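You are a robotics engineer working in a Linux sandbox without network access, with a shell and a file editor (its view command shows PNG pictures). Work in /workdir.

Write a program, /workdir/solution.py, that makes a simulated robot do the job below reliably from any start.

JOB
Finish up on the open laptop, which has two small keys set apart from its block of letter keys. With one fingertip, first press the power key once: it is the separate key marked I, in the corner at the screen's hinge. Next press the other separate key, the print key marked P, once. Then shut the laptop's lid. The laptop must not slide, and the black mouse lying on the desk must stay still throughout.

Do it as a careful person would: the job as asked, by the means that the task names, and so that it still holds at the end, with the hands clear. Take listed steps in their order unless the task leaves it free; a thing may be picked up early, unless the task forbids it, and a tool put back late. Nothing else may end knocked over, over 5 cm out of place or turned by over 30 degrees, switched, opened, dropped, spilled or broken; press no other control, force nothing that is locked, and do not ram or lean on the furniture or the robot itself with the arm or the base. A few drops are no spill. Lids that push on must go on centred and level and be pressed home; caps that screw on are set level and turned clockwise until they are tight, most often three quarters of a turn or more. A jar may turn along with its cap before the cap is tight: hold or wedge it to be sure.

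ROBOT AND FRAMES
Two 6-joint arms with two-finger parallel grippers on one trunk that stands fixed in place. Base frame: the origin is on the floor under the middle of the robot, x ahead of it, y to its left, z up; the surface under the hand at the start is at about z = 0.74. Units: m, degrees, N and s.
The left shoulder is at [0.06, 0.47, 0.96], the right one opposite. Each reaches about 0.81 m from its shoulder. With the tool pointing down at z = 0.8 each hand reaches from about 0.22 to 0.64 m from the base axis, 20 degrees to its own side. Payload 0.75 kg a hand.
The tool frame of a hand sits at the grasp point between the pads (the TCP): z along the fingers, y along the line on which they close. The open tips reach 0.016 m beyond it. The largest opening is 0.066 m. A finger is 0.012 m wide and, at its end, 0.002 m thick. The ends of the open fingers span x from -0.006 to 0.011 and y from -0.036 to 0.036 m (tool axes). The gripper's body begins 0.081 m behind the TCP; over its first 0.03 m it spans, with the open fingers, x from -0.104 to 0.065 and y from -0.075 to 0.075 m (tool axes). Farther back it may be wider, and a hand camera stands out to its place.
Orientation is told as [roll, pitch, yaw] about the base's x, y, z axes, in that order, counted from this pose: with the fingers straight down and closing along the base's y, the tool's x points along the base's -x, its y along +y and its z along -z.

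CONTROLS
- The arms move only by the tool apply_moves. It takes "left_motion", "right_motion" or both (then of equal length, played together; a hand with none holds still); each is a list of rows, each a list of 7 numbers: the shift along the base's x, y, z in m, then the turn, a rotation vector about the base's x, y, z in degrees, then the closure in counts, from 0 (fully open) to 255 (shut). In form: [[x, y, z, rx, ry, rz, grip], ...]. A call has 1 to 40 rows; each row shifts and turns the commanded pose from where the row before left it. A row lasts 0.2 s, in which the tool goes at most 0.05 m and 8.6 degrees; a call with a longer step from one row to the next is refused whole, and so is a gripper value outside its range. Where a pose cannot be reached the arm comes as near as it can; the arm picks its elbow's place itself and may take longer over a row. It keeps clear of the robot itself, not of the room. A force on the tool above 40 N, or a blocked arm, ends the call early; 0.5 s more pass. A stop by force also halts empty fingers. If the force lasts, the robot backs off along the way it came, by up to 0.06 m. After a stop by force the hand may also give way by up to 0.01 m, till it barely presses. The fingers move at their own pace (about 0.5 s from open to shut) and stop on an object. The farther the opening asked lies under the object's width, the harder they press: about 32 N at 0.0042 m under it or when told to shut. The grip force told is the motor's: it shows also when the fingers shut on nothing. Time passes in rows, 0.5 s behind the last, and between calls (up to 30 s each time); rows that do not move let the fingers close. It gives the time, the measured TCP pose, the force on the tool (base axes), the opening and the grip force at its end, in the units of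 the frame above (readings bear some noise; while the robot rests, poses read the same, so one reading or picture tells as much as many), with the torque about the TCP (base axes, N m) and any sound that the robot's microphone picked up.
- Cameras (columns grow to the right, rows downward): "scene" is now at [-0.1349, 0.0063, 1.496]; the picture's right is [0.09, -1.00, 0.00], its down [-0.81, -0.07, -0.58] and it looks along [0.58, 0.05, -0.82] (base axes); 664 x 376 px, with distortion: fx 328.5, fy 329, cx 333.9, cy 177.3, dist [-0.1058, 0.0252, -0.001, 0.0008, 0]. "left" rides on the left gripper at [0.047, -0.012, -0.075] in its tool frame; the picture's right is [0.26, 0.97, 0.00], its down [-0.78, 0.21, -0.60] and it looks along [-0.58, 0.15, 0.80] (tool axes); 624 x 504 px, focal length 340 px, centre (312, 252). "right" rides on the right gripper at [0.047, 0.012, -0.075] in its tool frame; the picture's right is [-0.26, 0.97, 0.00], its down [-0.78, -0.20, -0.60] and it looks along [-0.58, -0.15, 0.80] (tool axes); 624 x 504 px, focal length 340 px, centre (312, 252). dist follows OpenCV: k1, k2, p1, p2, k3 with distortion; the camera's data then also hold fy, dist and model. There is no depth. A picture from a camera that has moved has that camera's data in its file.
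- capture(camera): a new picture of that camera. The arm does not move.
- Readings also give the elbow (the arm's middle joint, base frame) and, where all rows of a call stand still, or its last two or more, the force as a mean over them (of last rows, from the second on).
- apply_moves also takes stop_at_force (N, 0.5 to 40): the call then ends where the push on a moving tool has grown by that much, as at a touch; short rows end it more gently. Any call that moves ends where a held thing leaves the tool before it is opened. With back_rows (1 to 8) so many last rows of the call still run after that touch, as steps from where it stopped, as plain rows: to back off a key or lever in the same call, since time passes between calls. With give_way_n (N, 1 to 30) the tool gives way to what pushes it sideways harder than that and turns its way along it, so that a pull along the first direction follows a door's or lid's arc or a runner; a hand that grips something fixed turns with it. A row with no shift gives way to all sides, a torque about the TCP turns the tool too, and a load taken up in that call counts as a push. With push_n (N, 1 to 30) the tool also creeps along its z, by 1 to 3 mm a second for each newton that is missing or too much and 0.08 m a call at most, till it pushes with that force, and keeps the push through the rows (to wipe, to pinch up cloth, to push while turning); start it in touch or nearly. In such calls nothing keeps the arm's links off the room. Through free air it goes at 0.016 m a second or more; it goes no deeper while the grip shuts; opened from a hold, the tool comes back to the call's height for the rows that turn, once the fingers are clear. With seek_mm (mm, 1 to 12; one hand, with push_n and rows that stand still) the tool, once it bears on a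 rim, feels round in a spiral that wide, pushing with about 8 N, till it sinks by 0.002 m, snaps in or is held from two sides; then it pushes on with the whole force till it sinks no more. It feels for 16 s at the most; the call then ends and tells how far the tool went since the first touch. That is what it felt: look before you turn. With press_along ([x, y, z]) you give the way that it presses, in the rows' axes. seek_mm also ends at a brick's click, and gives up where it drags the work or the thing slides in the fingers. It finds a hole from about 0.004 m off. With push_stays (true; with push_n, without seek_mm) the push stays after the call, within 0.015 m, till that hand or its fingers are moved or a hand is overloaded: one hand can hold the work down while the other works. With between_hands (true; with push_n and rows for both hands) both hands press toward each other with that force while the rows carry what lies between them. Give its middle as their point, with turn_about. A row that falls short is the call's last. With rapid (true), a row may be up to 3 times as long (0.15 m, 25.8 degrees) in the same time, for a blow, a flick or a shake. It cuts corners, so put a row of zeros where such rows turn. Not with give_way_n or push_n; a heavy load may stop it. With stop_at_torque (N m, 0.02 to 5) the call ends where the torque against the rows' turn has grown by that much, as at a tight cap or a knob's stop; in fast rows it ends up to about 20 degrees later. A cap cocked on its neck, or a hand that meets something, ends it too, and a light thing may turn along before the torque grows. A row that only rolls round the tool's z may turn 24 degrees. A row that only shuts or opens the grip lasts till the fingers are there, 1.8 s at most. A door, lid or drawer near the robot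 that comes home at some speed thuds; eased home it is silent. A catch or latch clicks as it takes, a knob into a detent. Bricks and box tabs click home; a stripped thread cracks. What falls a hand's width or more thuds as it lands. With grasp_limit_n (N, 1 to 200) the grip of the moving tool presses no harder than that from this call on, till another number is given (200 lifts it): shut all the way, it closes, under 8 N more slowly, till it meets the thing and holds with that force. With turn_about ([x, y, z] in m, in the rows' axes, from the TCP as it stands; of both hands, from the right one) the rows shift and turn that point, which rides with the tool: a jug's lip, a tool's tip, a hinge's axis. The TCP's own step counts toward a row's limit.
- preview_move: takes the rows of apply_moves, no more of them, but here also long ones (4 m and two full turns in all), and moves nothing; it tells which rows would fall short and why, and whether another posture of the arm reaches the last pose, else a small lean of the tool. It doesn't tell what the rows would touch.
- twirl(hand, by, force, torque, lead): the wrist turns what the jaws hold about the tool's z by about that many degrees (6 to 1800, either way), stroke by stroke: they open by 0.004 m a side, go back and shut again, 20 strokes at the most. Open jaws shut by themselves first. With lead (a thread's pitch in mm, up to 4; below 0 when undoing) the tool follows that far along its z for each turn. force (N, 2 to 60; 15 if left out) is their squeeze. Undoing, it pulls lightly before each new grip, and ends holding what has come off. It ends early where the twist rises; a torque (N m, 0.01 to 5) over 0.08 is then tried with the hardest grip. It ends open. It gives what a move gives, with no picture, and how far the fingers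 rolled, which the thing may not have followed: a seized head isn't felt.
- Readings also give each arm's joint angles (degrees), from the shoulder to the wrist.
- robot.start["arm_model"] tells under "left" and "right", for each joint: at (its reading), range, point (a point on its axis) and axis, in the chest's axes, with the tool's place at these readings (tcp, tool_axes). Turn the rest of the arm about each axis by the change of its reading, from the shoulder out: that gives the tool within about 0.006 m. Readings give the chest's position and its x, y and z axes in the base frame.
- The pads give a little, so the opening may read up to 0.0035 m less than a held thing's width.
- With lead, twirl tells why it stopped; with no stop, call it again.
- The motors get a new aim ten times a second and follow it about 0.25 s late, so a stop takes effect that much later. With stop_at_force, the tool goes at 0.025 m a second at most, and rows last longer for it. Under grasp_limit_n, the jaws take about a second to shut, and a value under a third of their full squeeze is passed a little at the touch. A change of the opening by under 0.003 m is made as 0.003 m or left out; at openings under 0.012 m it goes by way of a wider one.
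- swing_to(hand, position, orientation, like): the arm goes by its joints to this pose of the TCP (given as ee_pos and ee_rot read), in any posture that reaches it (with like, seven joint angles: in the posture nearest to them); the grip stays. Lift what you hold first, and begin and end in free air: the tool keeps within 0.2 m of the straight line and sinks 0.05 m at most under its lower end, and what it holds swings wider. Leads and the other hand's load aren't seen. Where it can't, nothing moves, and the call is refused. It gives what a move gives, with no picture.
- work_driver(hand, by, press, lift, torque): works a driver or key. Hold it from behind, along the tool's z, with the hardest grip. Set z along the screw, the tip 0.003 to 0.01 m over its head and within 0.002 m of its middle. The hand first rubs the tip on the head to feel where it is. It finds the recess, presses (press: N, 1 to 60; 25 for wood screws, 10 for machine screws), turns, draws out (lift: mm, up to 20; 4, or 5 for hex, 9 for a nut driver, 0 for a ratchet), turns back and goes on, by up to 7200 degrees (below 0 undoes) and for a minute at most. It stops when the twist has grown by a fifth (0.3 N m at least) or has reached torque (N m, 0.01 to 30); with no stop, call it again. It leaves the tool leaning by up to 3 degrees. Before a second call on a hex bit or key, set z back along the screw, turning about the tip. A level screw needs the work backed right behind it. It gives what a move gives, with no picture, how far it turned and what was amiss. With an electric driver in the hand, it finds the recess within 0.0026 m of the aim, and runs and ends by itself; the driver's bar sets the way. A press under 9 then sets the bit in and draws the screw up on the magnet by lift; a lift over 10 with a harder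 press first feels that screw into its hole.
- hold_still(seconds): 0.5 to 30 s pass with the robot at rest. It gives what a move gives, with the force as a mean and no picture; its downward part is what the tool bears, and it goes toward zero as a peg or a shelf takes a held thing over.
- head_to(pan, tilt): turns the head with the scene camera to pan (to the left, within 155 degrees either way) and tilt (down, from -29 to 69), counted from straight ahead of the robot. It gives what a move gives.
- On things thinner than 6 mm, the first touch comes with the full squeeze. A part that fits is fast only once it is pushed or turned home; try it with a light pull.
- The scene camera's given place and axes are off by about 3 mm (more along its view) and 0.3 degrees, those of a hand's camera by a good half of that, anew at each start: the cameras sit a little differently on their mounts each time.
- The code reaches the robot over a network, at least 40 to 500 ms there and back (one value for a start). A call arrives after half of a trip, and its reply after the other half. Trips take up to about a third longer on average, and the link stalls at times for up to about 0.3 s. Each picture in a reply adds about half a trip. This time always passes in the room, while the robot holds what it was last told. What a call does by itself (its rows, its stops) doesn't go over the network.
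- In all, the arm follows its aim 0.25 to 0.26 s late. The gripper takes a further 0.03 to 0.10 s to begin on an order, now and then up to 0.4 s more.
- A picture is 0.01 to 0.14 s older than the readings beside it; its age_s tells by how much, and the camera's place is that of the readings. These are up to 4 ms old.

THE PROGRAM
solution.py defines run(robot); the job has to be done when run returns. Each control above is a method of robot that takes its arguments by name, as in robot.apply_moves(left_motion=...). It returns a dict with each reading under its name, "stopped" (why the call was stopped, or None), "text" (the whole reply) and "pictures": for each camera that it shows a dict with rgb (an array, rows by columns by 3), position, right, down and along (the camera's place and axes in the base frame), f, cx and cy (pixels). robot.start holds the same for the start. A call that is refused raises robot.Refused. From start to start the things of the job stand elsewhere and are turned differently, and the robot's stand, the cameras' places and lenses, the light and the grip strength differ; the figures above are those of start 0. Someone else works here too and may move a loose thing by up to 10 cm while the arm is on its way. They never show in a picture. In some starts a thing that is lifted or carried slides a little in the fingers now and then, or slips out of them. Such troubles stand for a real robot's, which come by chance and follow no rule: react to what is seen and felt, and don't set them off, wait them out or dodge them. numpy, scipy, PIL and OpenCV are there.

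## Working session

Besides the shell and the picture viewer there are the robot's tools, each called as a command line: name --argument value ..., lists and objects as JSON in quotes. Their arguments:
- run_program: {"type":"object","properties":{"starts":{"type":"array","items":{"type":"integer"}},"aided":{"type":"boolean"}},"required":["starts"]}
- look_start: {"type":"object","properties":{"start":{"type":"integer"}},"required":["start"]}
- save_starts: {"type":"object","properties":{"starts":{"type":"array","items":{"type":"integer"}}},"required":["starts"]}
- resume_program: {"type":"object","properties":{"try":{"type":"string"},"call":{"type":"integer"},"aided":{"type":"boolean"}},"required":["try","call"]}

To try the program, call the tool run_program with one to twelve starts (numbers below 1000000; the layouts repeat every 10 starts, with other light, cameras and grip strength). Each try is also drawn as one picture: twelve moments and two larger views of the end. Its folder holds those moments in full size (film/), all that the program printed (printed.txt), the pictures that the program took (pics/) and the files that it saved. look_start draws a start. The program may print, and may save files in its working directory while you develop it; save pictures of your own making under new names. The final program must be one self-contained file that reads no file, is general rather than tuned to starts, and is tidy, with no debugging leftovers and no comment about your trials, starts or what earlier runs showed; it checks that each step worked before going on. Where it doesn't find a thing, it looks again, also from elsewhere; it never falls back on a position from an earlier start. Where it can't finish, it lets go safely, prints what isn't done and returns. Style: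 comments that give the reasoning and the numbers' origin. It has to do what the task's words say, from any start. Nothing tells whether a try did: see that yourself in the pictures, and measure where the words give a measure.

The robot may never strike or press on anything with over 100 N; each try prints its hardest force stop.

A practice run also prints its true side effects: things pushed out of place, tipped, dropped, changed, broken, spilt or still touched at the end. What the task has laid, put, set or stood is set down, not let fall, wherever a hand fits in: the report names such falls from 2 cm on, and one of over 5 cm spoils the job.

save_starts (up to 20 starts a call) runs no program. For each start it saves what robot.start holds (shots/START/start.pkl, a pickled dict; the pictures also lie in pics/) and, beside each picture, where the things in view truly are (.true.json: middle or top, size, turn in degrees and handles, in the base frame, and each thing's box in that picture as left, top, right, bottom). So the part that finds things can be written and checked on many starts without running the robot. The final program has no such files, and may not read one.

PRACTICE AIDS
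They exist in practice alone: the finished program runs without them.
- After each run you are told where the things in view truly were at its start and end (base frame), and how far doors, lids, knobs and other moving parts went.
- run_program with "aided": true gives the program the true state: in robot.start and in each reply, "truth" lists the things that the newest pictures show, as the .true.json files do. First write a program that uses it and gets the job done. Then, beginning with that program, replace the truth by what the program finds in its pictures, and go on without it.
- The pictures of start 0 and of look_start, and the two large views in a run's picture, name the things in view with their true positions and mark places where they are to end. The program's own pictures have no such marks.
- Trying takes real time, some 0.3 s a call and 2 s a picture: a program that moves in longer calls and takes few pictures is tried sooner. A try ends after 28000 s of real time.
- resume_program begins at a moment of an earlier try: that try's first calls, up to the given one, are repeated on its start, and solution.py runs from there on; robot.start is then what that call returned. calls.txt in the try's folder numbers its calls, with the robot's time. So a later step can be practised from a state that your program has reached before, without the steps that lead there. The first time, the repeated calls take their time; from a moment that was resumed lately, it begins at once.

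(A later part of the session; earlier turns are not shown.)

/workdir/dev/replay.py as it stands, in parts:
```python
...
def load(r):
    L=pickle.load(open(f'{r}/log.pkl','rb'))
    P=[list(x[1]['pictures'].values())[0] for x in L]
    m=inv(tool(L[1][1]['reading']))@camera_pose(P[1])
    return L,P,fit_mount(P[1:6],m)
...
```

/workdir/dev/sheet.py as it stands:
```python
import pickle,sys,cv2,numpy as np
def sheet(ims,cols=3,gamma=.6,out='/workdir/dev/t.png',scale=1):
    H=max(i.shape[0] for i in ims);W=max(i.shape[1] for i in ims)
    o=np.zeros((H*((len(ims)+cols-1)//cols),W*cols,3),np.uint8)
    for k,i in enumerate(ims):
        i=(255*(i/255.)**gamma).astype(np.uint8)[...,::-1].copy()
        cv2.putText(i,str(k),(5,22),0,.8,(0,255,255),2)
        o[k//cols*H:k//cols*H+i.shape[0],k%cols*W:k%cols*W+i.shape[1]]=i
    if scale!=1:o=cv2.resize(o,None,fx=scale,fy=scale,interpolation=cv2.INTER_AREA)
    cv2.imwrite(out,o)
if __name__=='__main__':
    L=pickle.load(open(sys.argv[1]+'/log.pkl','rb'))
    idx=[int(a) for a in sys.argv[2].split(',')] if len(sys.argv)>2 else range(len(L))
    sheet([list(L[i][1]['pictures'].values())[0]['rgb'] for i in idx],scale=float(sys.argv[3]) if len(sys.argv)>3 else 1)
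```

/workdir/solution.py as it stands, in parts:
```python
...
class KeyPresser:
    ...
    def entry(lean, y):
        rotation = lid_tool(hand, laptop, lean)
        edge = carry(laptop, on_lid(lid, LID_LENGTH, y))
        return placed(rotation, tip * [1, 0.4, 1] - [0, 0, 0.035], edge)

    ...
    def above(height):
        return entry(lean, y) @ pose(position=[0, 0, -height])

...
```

```bash
cd /workdir && cp dev/main.py dev/main_old.py && cat > dev/main.py <<'EOF'
"""Press a laptop's power key, then its print key, then shut its lid.

The scene camera finds the laptop to a few millimetres.  The arms' readings are
off by more than a key is wide, so each hand is then guided by its own camera,
which takes its true place from the white glyphs on the keys.  One fingertip of
the right hand presses the keys; one hand takes the lid's edge between its open
fingers and leads it down.

Lengths are in metres, angles in degrees, poses are 4x4 matrices.  The laptop's
frame has its origin in the middle of the deck, x toward the hinge, y to the
user's left and z up.
"""
import cv2
import numpy as np
from numpy.linalg import inv, norm
from scipy.ndimage import map_coordinates
from scipy.optimize import least_squares
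from scipy.spatial import cKDTree
from scipy.spatial.transform import Rotation

# The laptop's build, in its own frame.  Where it stands is found from pictures.
DECK_Z = 0.759  # desk at 0.74, plus the mat, plus a 16 mm body
HALF_DEPTH, HALF_WIDTH = 0.122, 0.172
HINGE = np.array([0.119, 0.0, 0.005])
LID_LENGTH, LID_THICKNESS = 0.240, 0.0075
LID_UPRIGHT = 100  # a working angle of the screen; only the middle of a search
POWER_KEY = np.array([0.092, -0.150, 0.003])  # the middles of the keys' tops
PRINT_KEY = np.array([0.0303, -0.150, 0.003])
LETTERS = [[0.0733 - 0.022 * row, 0.1486 - 0.0045 * row - 0.0234 * col, -0.001]
           for row, count in enumerate((10, 9, 9, 7)) for col in range(count)]
GLYPHS = np.array(LETTERS + [POWER_KEY, PRINT_KEY])

# The open finger on the tool's +y side: the end of its outline as the hand's
# camera sees it, and the point of it that touches things (tool axes).
FINGER = np.array([[10.5, 50.0, -5.0], [8.1, 33.9, 16.6], [-2.2, 33.6, 15.8], [-10.6, 36.1, -5.0]]) / 1000
FINGERTIP = np.array([-0.001, 0.0345, 0.016])
FINGERS_DOWN = np.diag([-1.0, 1.0, -1.0])
UP = np.array([0.0, 0.0, 1.0])

# How far the glyphs may lie from where a hand's camera expects them: 6 degrees
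# of error in the readings at 0.4 m, plus some millimetres; and, once the camera
# has been located, less than the pitch of the keys.
FIRST_SIGHT, FOLLOWING = 0.07, 0.018
ATTEMPTS = 4  # at each step of the job


class Trouble(Exception):
    """Something is not as it should be; the step has to begin anew."""


# ---------------------------------------------------------------- geometry

def pose(rotation=np.eye(3), position=(0, 0, 0)):
    matrix = np.eye(4)
    matrix[:3, :3], matrix[:3, 3] = rotation, position
    return matrix


def turn(axes, degrees):
    return Rotation.from_euler(axes, degrees, degrees=True).as_matrix()


def spin(vector):
    """The rotation by a rotation vector in radians."""
    return Rotation.from_rotvec(vector).as_matrix()


def carry(frame, points):
    return np.asarray(points, float) @ frame[:3, :3].T + frame[:3, 3]


def shifted(frame, shift):
    return pose(frame[:3, :3], frame[:3, 3] + shift)


def placed(rotation, point, where):
    """The pose of that rotation which puts the tool's `point` at `where`."""
    return pose(rotation, where - rotation @ point)


def on_lid(angle, radius, y, behind=LID_THICKNESS):
    """A point of the lid's back, in the laptop's frame; angle 0 is shut."""
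    c, s = np.cos(np.radians(angle)), np.sin(np.radians(angle))
    return HINGE + [behind * s - radius * c, y, behind * c + radius * s]


# ---------------------------------------------------------------- pictures

def camera_pose(picture):
    axes = np.array([picture["right"], picture["down"], picture["along"]]).T
    return pose(Rotation.from_matrix(axes).as_matrix(), picture["position"])


def project(picture, camera, points):
    """The pixels at which a camera in that pose shows the points (OpenCV's lens model)."""
    local = carry(inv(camera), points)
    depth = np.maximum(local[..., 2], 1e-3)
    x, y = np.clip(local[..., 0] / depth, -2, 2), np.clip(local[..., 1] / depth, -2, 2)
    k1, k2, p1, p2, k3 = picture.get("dist", (0,) * 5)
    r2 = x * x + y * y
    k = 1 + r2 * (k1 + r2 * (k2 + r2 * k3))
    u = x * k + 2 * p1 * x * y + p2 * (r2 + 2 * x * x)
    v = y * k + 2 * p2 * x * y + p1 * (r2 + 2 * y * y)
    return np.stack([picture["f"] * u + picture["cx"] - 0.5,
                     picture.get("fy", picture["f"]) * v + picture["cy"] - 0.5], -1)


def plan_view(picture, camera, image, xs, ys):
    """The image redrawn as if the plane z = 0 were seen from straight above."""
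    x, y = np.meshgrid(xs, ys, indexing="ij")
    pixels = project(picture, camera, np.stack([x, y, 0 * x], -1)).astype(np.float32)
    return cv2.remap(image.astype(np.float32), pixels[..., 0], pixels[..., 1], cv2.INTER_LINEAR)


def brightness(picture):
    """Logarithmic, so that contrasts don't depend on the light; the 20 keeps grain out of the blacks."""
    return np.log(picture["rgb"].max(2).astype(np.float32) + 20)


def sample(image, pixels):
    return map_coordinates(image, [pixels[..., 1], pixels[..., 0]], order=1, cval=np.nan)


def search_desk(picture, around, span, yaws, cell):
    """The best (score, yaw, frame) of a dark slab with a block of light glyphs, within span of around."""
    # The slab's front face shows as 7 mm more of it; the side of the hinge is
    # left out, since the dark screen rises there.
    xs = np.arange(-HALF_DEPTH - 0.03, HALF_DEPTH - 0.005, cell)
    ys = np.arange(-HALF_WIDTH - 0.02, HALF_WIDTH + 0.02, cell)
    x, y = np.meshgrid(xs, ys, indexing="ij")

    def detail(image):
        """Keeps what has about the size of a glyph."""
        return cv2.GaussianBlur(image, (0, 0), 0.002 / cell) - cv2.GaussianBlur(image, (0, 0), 0.009 / cell)

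    outside = np.maximum(-HALF_DEPTH - 0.007 - x, abs(y) - HALF_WIDTH)
    slab = np.clip(outside / cell + 0.5, 0, 1).astype(np.float32)
    dots = sum(np.exp(-((x - gx) ** 2 + (y - gy) ** 2) / (2 * 0.004 ** 2)) for gx, gy, _ in GLYPHS)
    (top, bottom), (left, right) = np.searchsorted(xs, [-0.01, 0.09]), np.searchsorted(ys, [-0.16, 0.16])
    dots = detail(dots.astype(np.float32))[top:bottom, left:right]

    n = int(span / cell)
    wide_x, wide_y = (v[0] + cell * np.arange(-n, len(v) + n) for v in (xs, ys))
    image, found = brightness(picture), []
    for yaw in yaws:
        frame = pose(turn("z", yaw), around)
        plan = plan_view(picture, inv(frame) @ camera_pose(picture), image, wide_x, wide_y)
        block = detail(plan)[top:bottom + 2 * n, left:right + 2 * n]
        score = (cv2.matchTemplate(plan, slab, cv2.TM_CCOEFF_NORMED)
                 + cv2.matchTemplate(block, dots, cv2.TM_CCOEFF_NORMED)) / 2
        row, col = np.unravel_index(score.argmax(), score.shape)
        found.append((score.max(), yaw, frame @ pose(position=[(row - n) * cell, (col - n) * cell, 0])))
    return max(found, key=lambda entry: entry[0])


def open_laptop_in(picture):
    """The laptop's frame if the scene picture shows its keys, else None."""
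    # Coarsely over all that the arms reach, then finely.  A dark slab without
    # the glyphs can score one half at most.
    _, yaw, frame = search_desk(picture, [0.42, 0.0, DECK_Z], 0.35, range(-45, 46, 3), 0.004)
    score, _, frame = search_desk(picture, frame[:3, 3], 0.012, yaw + np.arange(-2.5, 2.6, 0.5), 0.001)
    return frame if score > 0.65 else None


def finger_outlines(picture, mount):
    return [project(picture, mount, FINGER * [1, side, 1]) for side in (-1, 1)]


def clear_of_fingers(picture, mount):
    """True at the pixels that the hand's own fingers don't cover."""
    mask = np.zeros(picture["rgb"].shape[:2], np.uint8)
    for upper, a, b, lower in finger_outlines(picture, mount):
        corners = np.array([a + 20 * (upper - a), a, b, b + 20 * (lower - b)]).astype(np.int32)
        cv2.fillPoly(mask, [corners], 1)
    return cv2.dilate(mask, np.ones((7, 7), np.uint8)) == 0


def fit_mount(pictures, mount):
    """Shifts a hand camera's given place until the fingers' outlines fit those in its pictures."""
    # The dark fingers stay put while the background changes, so the brightest
    # of several pictures shows their whole outline.
    picture = pictures[0]
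    image = cv2.GaussianBlur(np.max([p["rgb"].max(2) for p in pictures], 0).astype(np.float32), (0, 0), 1.0)
    points, outward = [], []
    for side, outline in zip((-1, 1), finger_outlines(picture, mount)):
        corners = FINGER * [1, side, 1]
        for i in range(3):
            along = (outline[i + 1] - outline[i]) / norm(outline[i + 1] - outline[i])
            points += list(np.linspace(corners[i], corners[i + 1], 14)[2:-2])
            outward += [side * np.array([-along[1], along[0]])] * 10
    # Over three times the mount's stated error in steps of 1 mm, then in steps of 0.2 mm.
    for span, count, width in ((0.009, 19, 3.0), (0.001, 11, 1.0)):
        shifts = np.stack(np.meshgrid(*[np.linspace(-span, span, count)] * 3), -1).reshape(-1, 1, 3)
        pixels, across = project(picture, mount, points - shifts), width * np.array(outward)
        contrast = (sample(image, pixels + across) - sample(image, pixels - across)).mean(1)
        mount = shifted(mount, shifts[contrast.argmax(), 0])
    return mount


def find_marks(picture, camera, clear, margin):
    """The middles of light marks of a glyph's size (4 to 16 mm) on the deck's plane."""
    cell = 0.0005
    xs = np.arange(-0.01 - margin, 0.105 + margin, cell)
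    ys = np.arange(-0.165 - margin, 0.165 + margin, cell)
    grey = plan_view(picture, camera, picture["rgb"].mean(2), xs, ys)
    seen = plan_view(picture, camera, clear, xs, ys) > 0.99
    if not seen.any():
        return np.empty((0, 3))
    grey = cv2.GaussianBlur(np.where(seen, grey, np.median(grey[seen])), (0, 0), 0.8)
    seen = cv2.erode(seen.astype(np.uint8), np.ones((3, 3), np.uint8)) > 0
    # An opening wider than any stroke leaves the ground; a mark is half again as bright.
    ground = cv2.blur(cv2.morphologyEx(grey, cv2.MORPH_OPEN, np.ones((17, 17), np.uint8)), (5, 5))
    lift = (grey - ground) / (ground + 15)
    _, labels, boxes, _ = cv2.connectedComponentsWithStats((lift > 0.3).astype(np.uint8))
    marks = []
    for label, (col, row, width, height, area) in enumerate(boxes):
        box = np.s_[row:row + height, col:col + width]
        if label == 0 or not (8 <= height <= 32 and width <= 32 and area >= 12):
            continue
        mark = np.where(labels[box] == label, lift[box], 0)
        if mark.max() < 0.5 or not seen[box][mark > 0].all():
            continue
        # Glyphs are centred on their keys by their boxes, not by their ink.
        rows, cols = np.nonzero(mark > 0.5 * np.percentile(mark[mark > 0], 90))
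        marks.append([xs[row] + cell * (rows.min() + rows.max()) / 2,
                      ys[col] + cell * (cols.min() + cols.max()) / 2, 0.0])
    return np.array(marks).reshape(-1, 3)


def pair_glyphs(picture, camera, pixels, gate):
    """The glyphs that have a mark within gate (m) of them, and those marks' pixels."""
    gap, nearest = cKDTree(pixels).query(project(picture, camera, GLYPHS))
    glyphs = np.nonzero(gap * abs(carry(inv(camera), GLYPHS)[:, 2]) / picture["f"] < gate)[0]
    return glyphs, pixels[nearest[glyphs]]


def fit_camera(picture, start, points, pixels, stiffness):
    """The pose that shows points at pixels; a turn from start costs stiffness pixels a radian."""
    def moved(v):
        return pose(spin(v[:3]) @ start[:3, :3], start[:3, 3] + v[3:])

    def misses(v):
        return np.r_[(project(picture, moved(v), points) - pixels).ravel(), stiffness * v[:3]]

    return moved(least_squares(misses, np.zeros(6), loss="soft_l1", x_scale=[1, 1, 1, 0.15, 0.15, 0.15]).x)


def settle_camera(picture, camera, pixels, stiffness):
    """Pairs and fits by turns, from a third of the keys' pitch down; gives the pose and the glyphs that fit."""
    fitted = camera
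    for gate in (0.008, 0.005, 0.002):
        glyphs, seen = pair_glyphs(picture, fitted, pixels, gate)
        if len(glyphs) < 4:
            return camera, glyphs[:0]
        fitted = fit_camera(picture, camera, GLYPHS[glyphs], seen, stiffness)
    return fitted, pair_glyphs(picture, fitted, pixels, 0.0015)[0]


def glyphs_in_view(picture, camera, clear):
    corners = GLYPHS[:, None] + 0.007 * np.array([[1, 1, 0], [1, -1, 0], [-1, 1, 0], [-1, -1, 0]])
    return sample(clear.astype(float), project(picture, camera, corners)).min(1) > 0.99


def locate_camera(picture, guess, clear, reach):
    """A hand camera's true pose in the laptop's frame, or None if the glyphs aren't within reach of the guess."""
    marks = find_marks(picture, guess, clear, reach)
    if len(marks) < 4:
        return None
    # Any mark may be any glyph.  The letters form a grid, so shifts by a whole
    # key score nearly as well as the right one: the best six are fitted in full.
    first = reach > FOLLOWING
    tree, guesses = cKDTree(marks[:, :2]), []
    for yaw in range(-9, 10, 3) if first else [0]:
        model = (GLYPHS @ turn("z", yaw).T)[:, :2]
        shifts = (marks[:, None, :2] - model).reshape(-1, 2)
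        shifts = shifts[norm(shifts, axis=1) < reach]
        scores = np.exp(-(tree.query(model + shifts[:, None])[0] / 0.005) ** 2).sum(1)
        guesses += [(score, yaw, shift) for score, shift in zip(scores, shifts)]
    pixels, taken, fits = project(picture, guess, marks), [], [(None, [])]
    for _, yaw, shift in sorted(guesses, key=lambda entry: -entry[0]):
        if len(taken) < 6 and all(norm(shift - other) > 0.012 for other in taken):
            taken.append(shift)
            start = inv(pose(turn("z", yaw), [*shift, 0])) @ guess
            fits.append(settle_camera(picture, start, pixels, 10 if first else 60))
    camera, glyphs = max(fits, key=lambda fit: len(fit[1]))
    if len(glyphs) < (20 if first else 4):
        return None
    # The two separate keys lie off the grid, so they expose a fit that is a key out.
    in_view = glyphs_in_view(picture, camera, clear)
    matched = np.isin(np.arange(len(GLYPHS)), glyphs)
    keys_agree = matched[-2:].any() or not (first or in_view[-2:].any())
    return camera if keys_agree and (matched & in_view).sum() >= 0.7 * in_view.sum() else None


def lid_angle_in(picture, camera, clear):
    """The angle of the open lid, from its dark top edge against the lighter room, or None."""
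    image = np.where(clear, brightness(picture), np.nan)
    angles, scores = LID_UPRIGHT + np.arange(-15, 15, 0.1), []
    for angle in angles:
        edge, beyond = (project(picture, camera, [on_lid(a, LID_LENGTH, y) for y in np.linspace(-0.16, 0.16, 80)])
                        for a in (angle, angle + 1))
        along = (edge[-1] - edge[0]) / norm(edge[-1] - edge[0])
        across = np.array([along[1], -along[0]])
        across *= 2 * np.sign(across @ (beyond - edge).mean(0))
        # Capped, so that only a step along most of the edge counts.
        step = np.clip(sample(image, edge + across) - sample(image, edge - across), -0.5, 0.5)
        scores.append(np.nansum(step) / max(np.isfinite(step).sum(), 20))
    return angles[np.argmax(scores)] if max(scores) > 0.2 else None


def screen_is_lit(picture, camera):
    """Whether the foot of the screen is brighter than the deck before it; for a hand over the power key."""
    image = brightness(picture)
    screen = [on_lid(LID_UPRIGHT, r, y, 0.0) for r in np.linspace(0.025, 0.06, 8) for y in np.linspace(-0.14, 0, 20)]
    deck = [[0.1, y, 0.0] for y in np.linspace(-0.13, 0, 20)]
    screen, deck = (np.nanmedian(sample(image, project(picture, camera, points))) for points in (screen, deck))
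    return screen > deck


# ---------------------------------------------------------------- the arms

class Hand:
    """One arm, its fingers always open.  `aim` is the commanded pose, `read` the pose as its motors tell it."""

    def __init__(self, robot, side):
        self.robot, self.side = robot, side
        self.sign = 1 if side == "left" else -1
        self.model = robot.start["arm_model"][side]
        self.shoulder = np.add(self.model["point"][1], robot.start["chest position"])
        self.clicks = 0
        self.take_readings(robot.start)
        self.aim = self.read
        self.mount = inv(self.read) @ camera_pose(robot.start["pictures"][side])

    def take_readings(self, reply):
        self.read = pose(turn("xyz", reply[f"{self.side}_ee_rot"]) @ FINGERS_DOWN, reply[f"{self.side}_ee_pos"])
        self.force = reply[f"{self.side}_wrist_force"]
        self.swivel = reply[f"{self.side}_joint angles"][0]

    def listen(self, reply):
        self.clicks += sum(line.count("click") for line in reply["text"].splitlines() if line.startswith("heard"))

    def picture(self):
        reply = self.robot.capture(camera=self.side)
        self.listen(reply)
        self.read = camera_pose(reply["pictures"][self.side]) @ inv(self.mount)
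        return reply["pictures"][self.side]

    def move(self, *poses, step=0.03):
        """Goes straight through the poses, by at most step and 7.5 degrees a row (the limit is 8.6)."""
        rows, last = [], self.aim
        for target in poses:
            shift = target[:3, 3] - last[:3, 3]
            twist = Rotation.from_matrix(target[:3, :3] @ last[:3, :3].T).as_rotvec(degrees=True)
            count = max(1, int(np.ceil(max(norm(shift) / step, norm(twist) / 7.5))))
            rows += [[*(shift / count).tolist(), *(twist / count).tolist(), 0]] * count
            last = target
        for first in range(0, len(rows), 40):
            reply = self.robot.apply_moves(**{f"{self.side}_motion": rows[first:first + 40]})
            self.listen(reply)
            self.take_readings(reply)
            if reply["stopped"]:
                self.aim = self.read
                raise Trouble(f"the {self.side} arm was stopped ({reply['stopped']})")
        self.aim = last

    def shoulder_axis(self):
        """The axis of the second joint, which the first one carries round."""
        first, second = np.array(self.model["axis"][:2])
        return spin(np.radians(self.swivel - self.model["at"][0]) * first) @ second

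    def nod_direction(self):
        """The way that the fingertip goes in a nod, for each unit of rise."""
        way = np.cross(self.shoulder_axis(), carry(self.aim, FINGERTIP) - self.shoulder)
        return way / way[2]

    def nod(self, *rises):
        """Brings the fingertip to these heights over its present one, a row each, by the shoulder alone.

        In a straight move several joints stick and let go by turns, and the tip
        wanders by millimetres.  With one joint moving, it keeps to one line.
        """
        axis = self.shoulder_axis()
        per_metre = axis / np.cross(axis, carry(self.aim, FINGERTIP) - self.shoulder)[2]
        self.move(*[placed(spin(per_metre * rise), self.shoulder, self.shoulder) @ self.aim for rise in rises],
                  step=0.049)

    def reaches(self, tool):
        """Whether the wrist gets there with the elbow still a little bent."""
        _, shoulder, _, elbow, _, wrist, _ = np.array(self.model["point"])
        centre = carry(tool, [0, 0, -norm(wrist - self.model["tcp"])])
        return norm(centre - self.shoulder) < 0.96 * (norm(elbow - shoulder) + norm(wrist - elbow))

    def park_pose(self, yaw=0):
        """Near its own shoulder, high over the desk and out of the scene camera's way."""
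        return pose(turn("z", yaw) @ FINGERS_DOWN, self.shoulder + [0.18, -0.16 * self.sign, 0.16])

    def park(self):
        """Straight up until the fingers are above an upright lid, then aside."""
        raised = shifted(self.aim, UP * max(0.0, DECK_Z + LID_LENGTH + 0.08 - self.aim[2, 3]))
        # The wrist may be round by half a turn, and has to unwind the way it came.
        yaw = Rotation.from_matrix(self.aim[:3, :3] @ FINGERS_DOWN).as_euler("zyx", degrees=True)[0]
        yaw = (yaw + 135) % 360 - 135 if self.side == "right" else yaw
        self.move(raised, self.park_pose(yaw / 2), self.park_pose())


class Guide:
    """Knows where a hand truly is in the laptop's frame, and steers one of its fingertips there."""

    def __init__(self, hand, laptop, fingertip):
        self.hand, self.laptop, self.fingertip = hand, laptop, fingertip
        self.mount = hand.mount  # where the camera truly sits on the tool
        self.correction = inv(laptop)  # from the camera's pose as read to its true one

    def camera(self):
        return self.correction @ self.hand.read @ self.hand.mount

    def tool(self):
        return self.camera() @ inv(self.mount)

    def tip(self):
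        return carry(self.tool(), self.fingertip)

    def look(self, reach=FOLLOWING):
        """Takes a picture and renews the correction; the laptop is lost if the glyphs don't fit."""
        picture = self.hand.picture()
        clear = clear_of_fingers(picture, self.mount)
        # Close to the deck few glyphs may be in view; over so short a way the readings will do.
        if self.tip()[2] > 0.03 or glyphs_in_view(picture, self.camera(), clear).sum() >= 6:
            camera = locate_camera(picture, self.camera(), clear, reach)
            if camera is None:
                raise Trouble("the keys are not where they were last seen")
            self.correction = camera @ inv(camera_pose(picture))
        return picture

    def aim_for(self, where, rotation=None):
        """The command that takes the fingertip to `where`, if the arm trails it as it does now."""
        axes, aim = self.laptop[:3, :3], self.hand.aim
        change = np.eye(3) if rotation is None else axes @ rotation @ self.tool()[:3, :3].T @ axes.T
        return placed(change @ aim[:3, :3], self.fingertip, carry(aim, self.fingertip) + axes @ (where - self.tip()))

    def steer(self, where, rotation=None, reach=FOLLOWING):
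        self.hand.move(self.aim_for(where, rotation), step=0.015)
        return self.look(reach)


def find_laptop(robot):
    """Looks with the head as it stands, then straight ahead, to both sides and farther out."""
    for head in (None, (0, 48), (25, 48), (-25, 48), (0, 35)):
        if head:
            robot.head_to(pan=head[0], tilt=head[1])
        laptop = open_laptop_in(robot.capture(camera="scene")["pictures"]["scene"])
        if laptop is not None:
            return laptop
    raise Trouble("no open laptop is in sight")


def elsewhere(attempt):
    """A shift that gives each new attempt another point of view."""
    return np.array([[0, 0, 0], [-0.02, 0.04, 0], [-0.03, -0.03, 0.02], [0, 0.02, -0.03]][attempt % 4])


# ---------------------------------------------------------------- the keys

# The hand is turned round, so that its slim side faces the screen, leans away
# from the screen by 25 degrees, and is rolled so that the idle finger passes
# 14 mm (66 mm x sin 12) above the letter keys.
PRESS_TURN = turn("xyz", [12, -25, 12]) @ turn("z", 180) @ FINGERS_DOWN
HOVER = 0.002  # the stroke begins this far over the key
# It ends this far under the key's top: 3 mm of travel, 3 mm for error in the
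# tip's height, and 4 mm, which the soft joints turn into about 3 N.
STROKE = 0.010


class KeyPresser:
    def __init__(self, hand):
        self.hand = hand
        self.guide = None

    def find_keys(self, attempt):
        """Brings the hand from its parking place to a view of the whole keyboard."""
        hand = self.hand
        guide = Guide(hand, find_laptop(hand.robot), FINGERTIP)
        pictures = [hand.picture()]
        for yaw in (45, 90, 135):
            hand.move(hand.park_pose(yaw))
            pictures.append(hand.picture())
        hand.move(guide.laptop @ placed(PRESS_TURN, FINGERTIP, POWER_KEY + [-0.07, 0, 0.27] + elsewhere(attempt)))
        guide.mount = fit_mount(pictures + [hand.picture()], hand.mount)
        guide.look(FIRST_SIGHT)
        self.guide = guide

    def hover(self, key):
        """Brings the fingertip just over the key; gives the picture from there."""
        hand, guide = self.hand, self.guide
        # The upper places lie back from the screen.  The last steps all go down,
        # so that the joints' slack is taken up before the stroke.
        guide.steer(key + [-0.04, 0, 0.14], PRESS_TURN, FIRST_SIGHT)
        offset = np.zeros(3)
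        for _ in range(3):
            guide.steer(key + [-0.012, 0, 0.075])
            for height in (0.045, 0.028, 0.018):
                slant = guide.laptop[:3, :3].T @ hand.nod_direction()
                guide.steer(key + slant * 0.018 + UP * (height - 0.018) - offset)
            hand.nod(*np.linspace(0, key[2] + HOVER - guide.tip()[2], 6)[1:])
            picture = guide.look()
            miss = guide.tip() - key - slant * (guide.tip() - key)[2]
            if norm(miss) < 0.0035:  # a quarter of the key's width
                return picture
            offset += miss
            hand.nod(0.02, 0.04)
        raise Trouble("the fingertip does not come to rest over the key")

    def stroke(self, key):
        """Down and up once.  Both are brisk: a key that dwells near its switching point may bounce."""
        hand, before = self.hand, self.hand.clicks
        try:
            hand.nod(key[2] - STROKE - self.guide.tip()[2])
            # The key switches a little before it clicks, so it isn't let go half pressed.
            for _ in range(4):
                if hand.clicks == before:
                    hand.nod(-0.003)
        finally:
            # The shoulder's friction swallows about 20 mm of a reversal.
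            hand.nod(0.035, 0.055)

    def press(self, key, attempt):
        if self.guide is None:
            self.find_keys(attempt)
        picture = self.hover(key)
        self.stroke(key)


# ---------------------------------------------------------------- the lid

PUSH_RADIUS = LID_LENGTH - 0.035  # the far fingertip stays on the lid even with 2 cm of error
RUN_UP = 9  # degrees behind the lid: that puts its edge midway between the fingers


class LidCloser:
    def __init__(self, hand, laptop):
        self.hand = hand
        self.guide = Guide(hand, laptop, FINGERTIP * [1, hand.sign, 1])
        # As upright and as near the lid's middle as the arm's length allows.
        holds = [(lean, hand.sign * y) for lean in (10, 15, 20, 25, 30) for y in (0.04, 0.07, 0.10)]
        for self.lean, self.y in holds:
            if hand.reaches(shifted(laptop @ self.tool_at(LID_UPRIGHT + RUN_UP), 0.04 * UP)):
                break

    def tool_at(self, angle, drawn_back=0.0):
        """The pose with the far fingertip on the lid's back at that angle, the near one before its edge."""
        hand = self.hand
        # The fingers point away from the shoulder for reach, and straight down toward the end.
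        axis = np.cross(HINGE - carry(inv(self.guide.laptop), hand.shoulder), UP)
        lean = np.radians(self.lean) * np.clip((angle - 20) / 70, 0, 1)
        rotation = spin(axis / norm(axis) * lean) @ turn("z", -90 * hand.sign) @ FINGERS_DOWN
        return placed(rotation, self.guide.fingertip + [0, 0, drawn_back], on_lid(angle, PUSH_RADIUS, self.y))

    def survey(self, attempt):
        """From above and before the lid, where both the keys and its edge are in view; gives its angle."""
        view = shifted(self.tool_at(LID_UPRIGHT + RUN_UP, 0.11), [-0.12, 0, 0] + elsewhere(attempt))
        self.hand.move(self.guide.laptop @ view)
        picture = self.guide.look(FIRST_SIGHT)
        angle = lid_angle_in(picture, self.guide.camera(), clear_of_fingers(picture, self.guide.mount))
        if angle is None:
            raise Trouble("the lid's edge is not in sight")
        return angle

    def follow(self, tools, step):
        self.hand.move(*[self.guide.aim_for(carry(tool, self.guide.fingertip), tool[:3, :3]) for tool in tools],
                       step=step)

    def straddle(self, angle):
        self.follow([self.tool_at(angle + RUN_UP, 0.11)], 0.03)
        self.follow([self.tool_at(angle + RUN_UP, 0.07)], 0.015)
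        self.guide.look(FIRST_SIGHT)
        self.follow([self.tool_at(angle + RUN_UP)], 0.012)

    def lead_down(self, angle):
        # One degree a row (2 cm/s) until the finger bears on the lid, then two.
        angles = np.r_[np.arange(angle + RUN_UP, angle - 5, -1.0), np.arange(angle - 5, 6, -2.0)]
        self.follow([self.tool_at(a) for a in angles], 0.02)

    def ease_home(self):
        hand, free = self.hand, self.hand.force[2]
        for _ in range(20):
            before = hand.read[2, 3]
            hand.move(shifted(hand.aim, -0.003 * UP), step=0.001)
            free = min(free, hand.force[2])
            if before - hand.read[2, 3] < 0.0015 and hand.force[2] > free + 4:
                return self.guide.tip()[2] - HINGE[2] - LID_THICKNESS
        raise Trouble("the lid does not come home")


def shut_lid(robot, hands, attempt):
    laptop = find_laptop(robot)
    closer = LidCloser(min(hands, key=lambda hand: norm(hand.shoulder - carry(laptop, HINGE))), laptop)
    angle = closer.survey(attempt)
    closer.straddle(angle)
    closer.lead_down(angle)
    closer.ease_home()
    closer.hand.park()
    robot.capture(camera="scene")


def run(robot):
    hands = left, right = Hand(robot, "left"), Hand(robot, "right")
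    for hand in hands:
        hand.park()
    presser = KeyPresser(right)
    presser.press(POWER_KEY, 0)
    presser.press(PRINT_KEY, 0)
    right.park()
    shut_lid(robot, hands, 0)
EOF
cat > dev/wrap.py <<'EOF'


# ---- development wrapper
import pickle
np.set_printoptions(precision=1, suppress=True, linewidth=170)
NOTES = []
def note(*a):
    NOTES.append(' '.join(f'{x:.2f}' if isinstance(x, (float, np.floating)) else str(x) for x in a))
class Spy:
    def __init__(s, r):
        s.r = r; s.start = r.start; s.Refused = r.Refused; s.log = []; s.last = r.start
    def __getattr__(s, n):
        def call(**k):
            rep = getattr(s.r, n)(**k)
            heard = [l for l in rep['text'].split('\n') if l.startswith('heard')]
            if heard: note('   ', heard[0], 'call', len(s.log))
            if rep.get('stopped'): note('STOPPED', rep['stopped'])
            if 'time' in rep: s.last = rep
            if n == 'capture':
                rep['reading'] = {a: b for a, b in s.last.items() if a not in ('pictures', 'truth')}
                s.log.append((k['camera'], rep))
            return rep
        return call
def _tr(robot):
    T = {t['name']: t for t in robot.last.get('truth', [])}
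    return 'lid %s' % T.get('laptop lid', {}).get('now') if T else ''
def _after(cls, name, fn):
    old = getattr(cls, name)
    def new(self, *a, **k):
        try: r = old(self, *a, **k)
        except Exception as e: note('EXC in', name, repr(e)); raise
        fn(self, r, *a); return r
    setattr(cls, name, new)
_look = Guide.look
def look(self, reach=FOLLOWING):
    before = self.tip()
    r = _look(self, reach)
    note(f'#{len(self.hand.robot.log)-1} tip', self.tip() * 1e3, 'change', (self.tip() - before) * 1e3, _tr(self.hand.robot))
    return r
Guide.look = look
_after(KeyPresser, 'hover', lambda s, r, key: note('HOVER', (s.guide.tip() - key) * 1e3, 'rot', Rotation.from_matrix(s.guide.tool()[:3, :3] @ PRESS_TURN.T).as_rotvec(degrees=True)))
_after(KeyPresser, 'stroke', lambda s, r, *a: note('STROKE clicks', s.hand.clicks))
def _lid(tag):
    def f(s, r, *a):
        t = s.guide.tip() - HINGE
        note(tag, r, 'lean', s.lean, s.y, 'r', norm(t[[0, 2]]) * 1e3, 'ang', np.degrees(np.arctan2(t[2], -t[0])), 'y', t[1] * 1e3, s.hand.force, _tr(s.hand.robot))
    return f
for _n in ('survey', 'straddle', 'lead_down', 'ease_home'): _after(LidCloser, _n, _lid(_n.upper()))
_run = run
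def run(robot):
    spy = Spy(robot)
    try: _run(spy)
    finally:
        pickle.dump(spy.log, open('log.pkl', 'wb')); open('notes.txt', 'w').write('\n'.join(NOTES) + '\n')
EOF
cat dev/main.py dev/wrap.py > solution.py; python -c "import ast;ast.parse(open('solution.py').read())"; python -m pyflakes solution.py 2>/dev/null | head
```

```text
(no output)
```

run_program --starts '[2,4,8]' --aided true

```text
start 2: the program crashed; ended at 67 s after 48 calls; force stops 0; side effects: none; picture: runs/023_start2/film.png
truly, at the start (base frame, m): laptop power key middle [0.472, -0.12, 0.759], slid to -0.0 (shut 0.0, open 0.003); laptop print key middle [0.41, -0.12, 0.759], slid to -0.0 (shut 0.0, open 0.003); laptop lid middle [0.524, 0.03, 0.88], turned to 100.2 degrees (shut 0.0, open 105.0); mouse middle [0.464, -0.258, 0.76], turned -166.0 degrees; laptop middle [0.38, 0.03, 0.751], turned -90.0 degrees; desk mat middle [0.38, -0.05, 0.741], turned -90.0 degrees; laptop cord middle [0.513, 0.175, 0.745]
truly, at the end (base frame, m): laptop print key middle [0.41, -0.12, 0.759], slid to -0.0 (shut 0.0, open 0.003); laptop lid middle [0.525, 0.03, 0.88], turned to 101.0 degrees (shut 0.0, open 105.0); mouse middle [0.464, -0.259, 0.76], turned -166.0 degrees; laptop cord middle [0.513, 0.175, 0.745]; laptop middle [0.38, 0.03, 0.751], turned -90.0 degrees; newspaper middle [0.56, 0.47, 0.896], its own corners [[0.436, 0.662, 0.896], [0.429, 0.282, 0.896], [0.684, 0.278, 0.897], [0.691, 0.658, 0.897]], 100% lying open; scanner lid middle [0.574, 0.474, 0.89], turned to -0.0 degrees (shut 0.0, open 70.0); pattern sheet middle [0.46, -0.065, 0.74], its own corners [[0.562, -0.143, 0.74], [0.568, 0.005, 0.74], [0.358, 0.013, 0.74], [0.352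, -0.135, 0.74]], 100% lying open; desk mat middle [0.38, -0.05, 0.741], turned -90.0 degrees; sheet of paper middle [0.57, 0.505, 0.897], its own corners [[0.484, 0.665, 0.897], [0.448, 0.37, 0.897], [0.656, 0.345, 0.896], [0.692, 0.64, 0.896]], 100% lying open; ink tank printer middle [0.62, 0.505, 0.874], turned -90.0 degrees; stack of printer paper middle [0.779, 0.505, 0.943], turned -90.0 degrees
truly, parts that move: laptop power key slides from 0 (shut) to 3 (open) mm: -0 at the start, -0 to 3 on the way, -0 at the end; laptop print key slides from 0 (shut) to 3 (open) mm: -0 at the start, -0 to 3 on the way, -0 at the end; laptop lid turns from 0 (shut) to 105 (open) degrees: 100.2 at the start, 100.2 to 101 on the way, 101 at the end; scanner lid turns from 0 (shut) to 70 (open) degrees: -0 at the start, -0 to -0 on the way, -0 at the end; printer output tray slides from 0 (shut) to 85 (open) mm: 75 at the start, 75 to 75 on the way, 75 at the end
Traceback (most recent call last):
  File "solution.py", line 666, in run
    try: _run(spy)
         ~~~~^^^^^
  File "solution.py", line 614, in run
    shut_lid(robot, hands, 0)
    ~~~~~~~~^^^^^^^^^^^^^^^^^
  File "solution.py", line 599, in shut_lid
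    closer.straddle(angle)
    ~~~~~~~~~~~~~~~^^^^^^^
  File "solution.py", line 644, in new
    try: r = old(self, *a, **k)
             ~~~^^^^^^^^^^^^^^^
  File "solution.py", line 576, in straddle
    self.guide.look(FIRST_SIGHT)
    ~~~~~~~~~~~~~~~^^^^^^^^^^^^^
  File "solution.py", line 651, in look
    r = _look(self, reach)
  File "solution.py", line 432, in look
    raise Trouble("the keys are not where they were last seen")
<run_path>.Trouble: the keys are not where they were last seen

start 4: the program crashed; ended at 58 s after 48 calls; force stops 0; side effects: none; picture: runs/023_start4/film.png
truly, at the start (base frame, m): laptop power key middle [0.522, -0.07, 0.759], slid to -0.0 (shut 0.0, open 0.003); laptop print key middle [0.46, -0.07, 0.759], slid to -0.0 (shut 0.0, open 0.003); laptop lid middle [0.574, 0.08, 0.88], turned to 100.2 degrees (shut 0.0, open 105.0); mouse middle [0.501, -0.194, 0.76], turned 63.0 degrees; laptop middle [0.43, 0.08, 0.751], turned -90.0 degrees; desk mat middle [0.43, 0.0, 0.741], turned -90.0 degrees
truly, at the end (base frame, m): laptop lid middle [0.575, 0.08, 0.88], turned to 100.6 degrees (shut 0.0, open 105.0); mouse middle [0.501, -0.194, 0.76], turned 63.0 degrees; laptop cord middle [0.563, 0.225, 0.745]; laptop plug middle [0.75, 0.2, 0.761], turned 0.0 degrees; laptop middle [0.43, 0.08, 0.751], turned -90.0 degrees; newspaper middle [0.61, 0.52, 0.896], its own corners [[0.486, 0.712, 0.896], [0.479, 0.332, 0.896], [0.734, 0.328, 0.897], [0.741, 0.708, 0.897]], 100% lying open; scanner lid middle [0.624, 0.524, 0.89], turned to -0.0 degrees (shut 0.0, open 70.0); sheet of paper middle [0.62, 0.555, 0.897], its own corners [[0.534, 0.715, 0.897], [0.498, 0.42, 0.897], [0.706, 0.395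, 0.896], [0.742, 0.69, 0.896]], 100% lying open; desk mat middle [0.43, 0.0, 0.741], turned -90.0 degrees; ink tank printer middle [0.67, 0.555, 0.874], turned -90.0 degrees; stack of printer paper middle [0.829, 0.555, 0.943], turned -90.0 degrees
truly, parts that move: laptop power key slides from 0 (shut) to 3 (open) mm: -0 at the start, -0 to 3 on the way, -0 at the end; laptop print key slides from 0 (shut) to 3 (open) mm: -0 at the start, -0 to 2.8 on the way, -0 at the end; laptop lid turns from 0 (shut) to 105 (open) degrees: 100.2 at the start, 100.2 to 100.6 on the way, 100.6 at the end; scanner lid turns from 0 (shut) to 70 (open) degrees: -0 at the start, -0 to -0 on the way, -0 at the end
Traceback (most recent call last):
  File "solution.py", line 666, in run
    try: _run(spy)
         ~~~~^^^^^
  File "solution.py", line 614, in run
    shut_lid(robot, hands, 0)
    ~~~~~~~~^^^^^^^^^^^^^^^^^
  File "solution.py", line 599, in shut_lid
    closer.straddle(angle)
    ~~~~~~~~~~~~~~~^^^^^^^
  File "solution.py", line 644, in new
    try: r = old(self, *a, **k)
             ~~~^^^^^^^^^^^^^^^
  File "solution.py", line 576, in straddle
    self.guide.look(FIRST_SIGHT)
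    ~~~~~~~~~~~~~~~^^^^^^^^^^^^^
  File "solution.py", line 651, in look
    r = _look(self, reach)
  File "solution.py", line 432, in look
    raise Trouble("the keys are not where they were last seen")
<run_path>.Trouble: the keys are not where they were last seen

start 8: the program crashed; ended at 55 s after 45 calls; force stops 0; side effects: none; picture: runs/023_start8/film.png
truly, at the start (base frame, m): laptop power key middle [0.472, -0.02, 0.759], slid to -0.0 (shut 0.0, open 0.003); laptop print key middle [0.41, -0.02, 0.759], slid to -0.0 (shut 0.0, open 0.003); laptop lid middle [0.524, 0.13, 0.88], turned to 100.2 degrees (shut 0.0, open 105.0); mouse middle [0.335, -0.16, 0.76], turned -152.0 degrees; desk mat middle [0.38, 0.05, 0.741], turned -90.0 degrees; laptop middle [0.38, 0.13, 0.751], turned -90.0 degrees
truly, at the end (base frame, m): laptop power key middle [0.472, -0.02, 0.759], slid to -0.0 (shut 0.0, open 0.003); laptop print key middle [0.41, -0.02, 0.759], slid to -0.0 (shut 0.0, open 0.003); laptop lid middle [0.525, 0.13, 0.88], turned to 100.6 degrees (shut 0.0, open 105.0); mouse middle [0.335, -0.16, 0.76], turned -152.0 degrees; laptop middle [0.38, 0.13, 0.751], turned -90.0 degrees; desk mat middle [0.38, 0.05, 0.741], turned -90.0 degrees; laptop cord middle [0.513, 0.275, 0.745]; gift box lid middle [0.31, -0.54, 0.764], turned -82.0 degrees; brush water cup middle [0.515, -0.315, 0.781], turned 0.0 degrees; gift box middle [0.31, -0.54, 0.754], turned -82.0 degrees
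truly, parts that move: laptop power key slides from 0 (shut) to 3 (open) mm: -0 at the start, -0 to 3 on the way, -0 at the end; laptop print key slides from 0 (shut) to 3 (open) mm: -0 at the start, -0 to 3 on the way, -0 at the end; laptop lid turns from 0 (shut) to 105 (open) degrees: 100.2 at the start, 100.2 to 100.6 on the way, 100.6 at the end
Traceback (most recent call last):
  File "solution.py", line 666, in run
    try: _run(spy)
         ~~~~^^^^^
  File "solution.py", line 614, in run
    shut_lid(robot, hands, 0)
    ~~~~~~~~^^^^^^^^^^^^^^^^^
  File "solution.py", line 598, in shut_lid
    angle = closer.survey(attempt)
  File "solution.py", line 644, in new
    try: r = old(self, *a, **k)
             ~~~^^^^^^^^^^^^^^^
  File "solution.py", line 563, in survey
    picture = self.guide.look(FIRST_SIGHT)
  File "solution.py", line 651, in look
    r = _look(self, reach)
  File "solution.py", line 432, in look
    raise Trouble("the keys are not where they were last seen")
<run_path>.Trouble: the keys are not where they were last seen
```

```bash
cd /workdir && for d in runs/023_*; do echo == $d; cat $d/notes.txt | cut -c1-120; done; python - <<'EOF'
import pickle,sys
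sys.path.insert(0,'dev')
from sheet import sheet
ims=[]
for s in (2,4,8):
    L=pickle.load(open(f'runs/023_start{s}/log.pkl','rb'))
    ims+=[r['pictures']['left']['rgb'] for c,r in L if c=='left']
sheet(ims,scale=0.85)
EOF
```

```text
== runs/023_start2
#6 tip [  19.  -154.4  267. ] change [-1.1  0.  -6.5] lid 100.2
#7 tip [  55.2 -147.9  149.5] change [ 5.  -4.1  1.1] lid 100.2
#8 tip [  79.8 -152.1   78. ] change [ 2.  -1.3  1.6] lid 100.2
#9 tip [  92.3 -151.9   44.1] change [ 0.8 -0.1  1.1] lid 100.2
#10 tip [  96.7 -147.7   30.6] change [-0.2  0.8  0.2] lid 100.2
#11 tip [  97.1 -146.    21.3] change [-0.6  1.4  0.4] lid 100.2
#12 tip [  93.5 -147.2    6. ] change [-0.9  1.5  0.7] lid 100.2
HOVER [1.5 2.8 3. ] rot [-1.1  0.9 -1.4]
    heard: click call 13
STROKE clicks 1
#13 tip [  -5.5 -141.4  153.3] change [-6.   2.1 -3.7] lid 100.8
#14 tip [  17.2 -148.9   93.4] change [ 3.  -1.5  1.2] lid 100.8
#15 tip [  31.2 -152.5   43.5] change [ 1.6 -0.1  0.9] lid 100.8
#16 tip [  35.4 -148.3   31.1] change [-0.2  1.5  0.4] lid 100.8
#17 tip [  34.6 -144.1   21.4] change [-0.3  1.5 -0.4] lid 100.8
#18 tip [  30.7 -146.     7.2] change [-0.   0.3  0.2] lid 100.8
HOVER [0.4 4.  4.2] rot [ 0.1 -0.2 -0.2]
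    heard: click call 19
STROKE clicks 2
#20 tip [ 49.8 126.  301.5] change [ 7.9 -3.3 -0.2] lid 101.0
SURVEY 98.50 lean 20 0.10 r 304.44 ang 76.85 y 126.02 [-10.8, 9.2, -4.9] lid 101.0
EXC in straddle Trouble('the keys are not where they were last seen')
== runs/023_start4
#6 tip [  20.1 -167.3  265.5] change [  2.8 -12.4  -5.2] lid 100.2
#7 tip [  54.2 -147.8  151. ] change [ 8.1 -3.4  0.9] lid 100.2
#8 tip [  78.5 -154.    70.2] change [ 5.  -0.5  2.1] lid 100.2
#9 tip [  91.7 -148.1   47.3] change [0.3 0.5 0.6] lid 100.2
#10 tip [  96.3 -147.4   31.7] change [-0.2  0.5  0.1] lid 100.2
#11 tip [  98.2 -146.1   23.7] change [-0.2  0.4  0.5] lid 100.2
#12 tip [  94.2 -149.     6. ] change [-1.4  0.3 -0. ] lid 100.2
HOVER [2.2 1.  3. ] rot [-1.2  0.8 -1.7]
    heard: click, click call 13
STROKE clicks 2
#13 tip [  -3.1 -142.9  155.8] change [-10.7  -3.4  -8. ] lid 100.2
#14 tip [  19.5 -151.   100.5] change [4.1 0.1 1.1] lid 100.2
#15 tip [  28.  -151.6   43.6] change [ 2.7 -0.3  1.3] lid 100.2
#16 tip [  32.5 -148.2   30.6] change [-0.1  0.2  0.5] lid 100.2
#17 tip [  34.  -147.1   20.8] change [-0.6  0.1  0. ] lid 100.2
#18 tip [  32.5 -149.4    6.3] change [-0.5 -0.1 -0. ] lid 100.2
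HOVER [2.2 0.6 3.3] rot [ 0.1 -1.3 -0.9]
    heard: click call 19
STROKE clicks 3
#20 tip [ 39.6 125.1 294.2] change [ 0.5 -2.4 -3.9] lid 100.6
SURVEY 97.20 lean 20 0.10 r 299.87 ang 74.65 y 125.14 [-11.0, 6.7, -5.1] lid 100.6
EXC in straddle Trouble('the keys are not where they were last seen')
== runs/023_start8
#6 tip [  21.5 -147.6  275. ] change [ 3.5  3.6 -0.7] lid 100.2
#7 tip [  51.4 -144.9  147.5] change [-4.1  4.2 -1.3] lid 100.2
#8 tip [  79.8 -150.7   77.6] change [-2.2  2.5 -1.6] lid 100.2
#9 tip [  91.5 -149.3   44. ] change [-0.7  2.7 -0. ] lid 100.2
#10 tip [  94.4 -146.1   31. ] change [0.3 2.7 0. ] lid 100.2
#11 tip [  95.7 -144.1   24. ] change [ 0.5  2.7 -0.5] lid 100.2
#12 tip [  95.  -148.9    5.3] change [ 0.2  2.  -0.3] lid 100.2
HOVER [3.  1.1 2.3] rot [-1.   0.9  1.3]
    heard: click call 13
STROKE clicks 1
#13 tip [   0.1 -141.   151.8] change [5.4 4.6 3.4] lid 100.6
#14 tip [  14.5 -147.7  102. ] change [-2.1  2.5 -0.6] lid 100.6
#15 tip [  27.7 -149.    43.1] change [-1.6  3.  -1. ] lid 100.6
#16 tip [  33.2 -145.4   30.3] change [ 0.2  2.6 -0.7] lid 100.6
#17 tip [  35.2 -145.    22.7] change [0.6 2.3 0.3] lid 100.6
#18 tip [  33.2 -149.3    9.1] change [-0.5  2.7  1. ] lid 100.6
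HOVER [2.9 0.7 6.1] rot [ 1.2 -1.2  0.2]
    heard: click call 19
STROKE clicks 2
EXC in survey Trouble('the keys are not where they were last seen')
```

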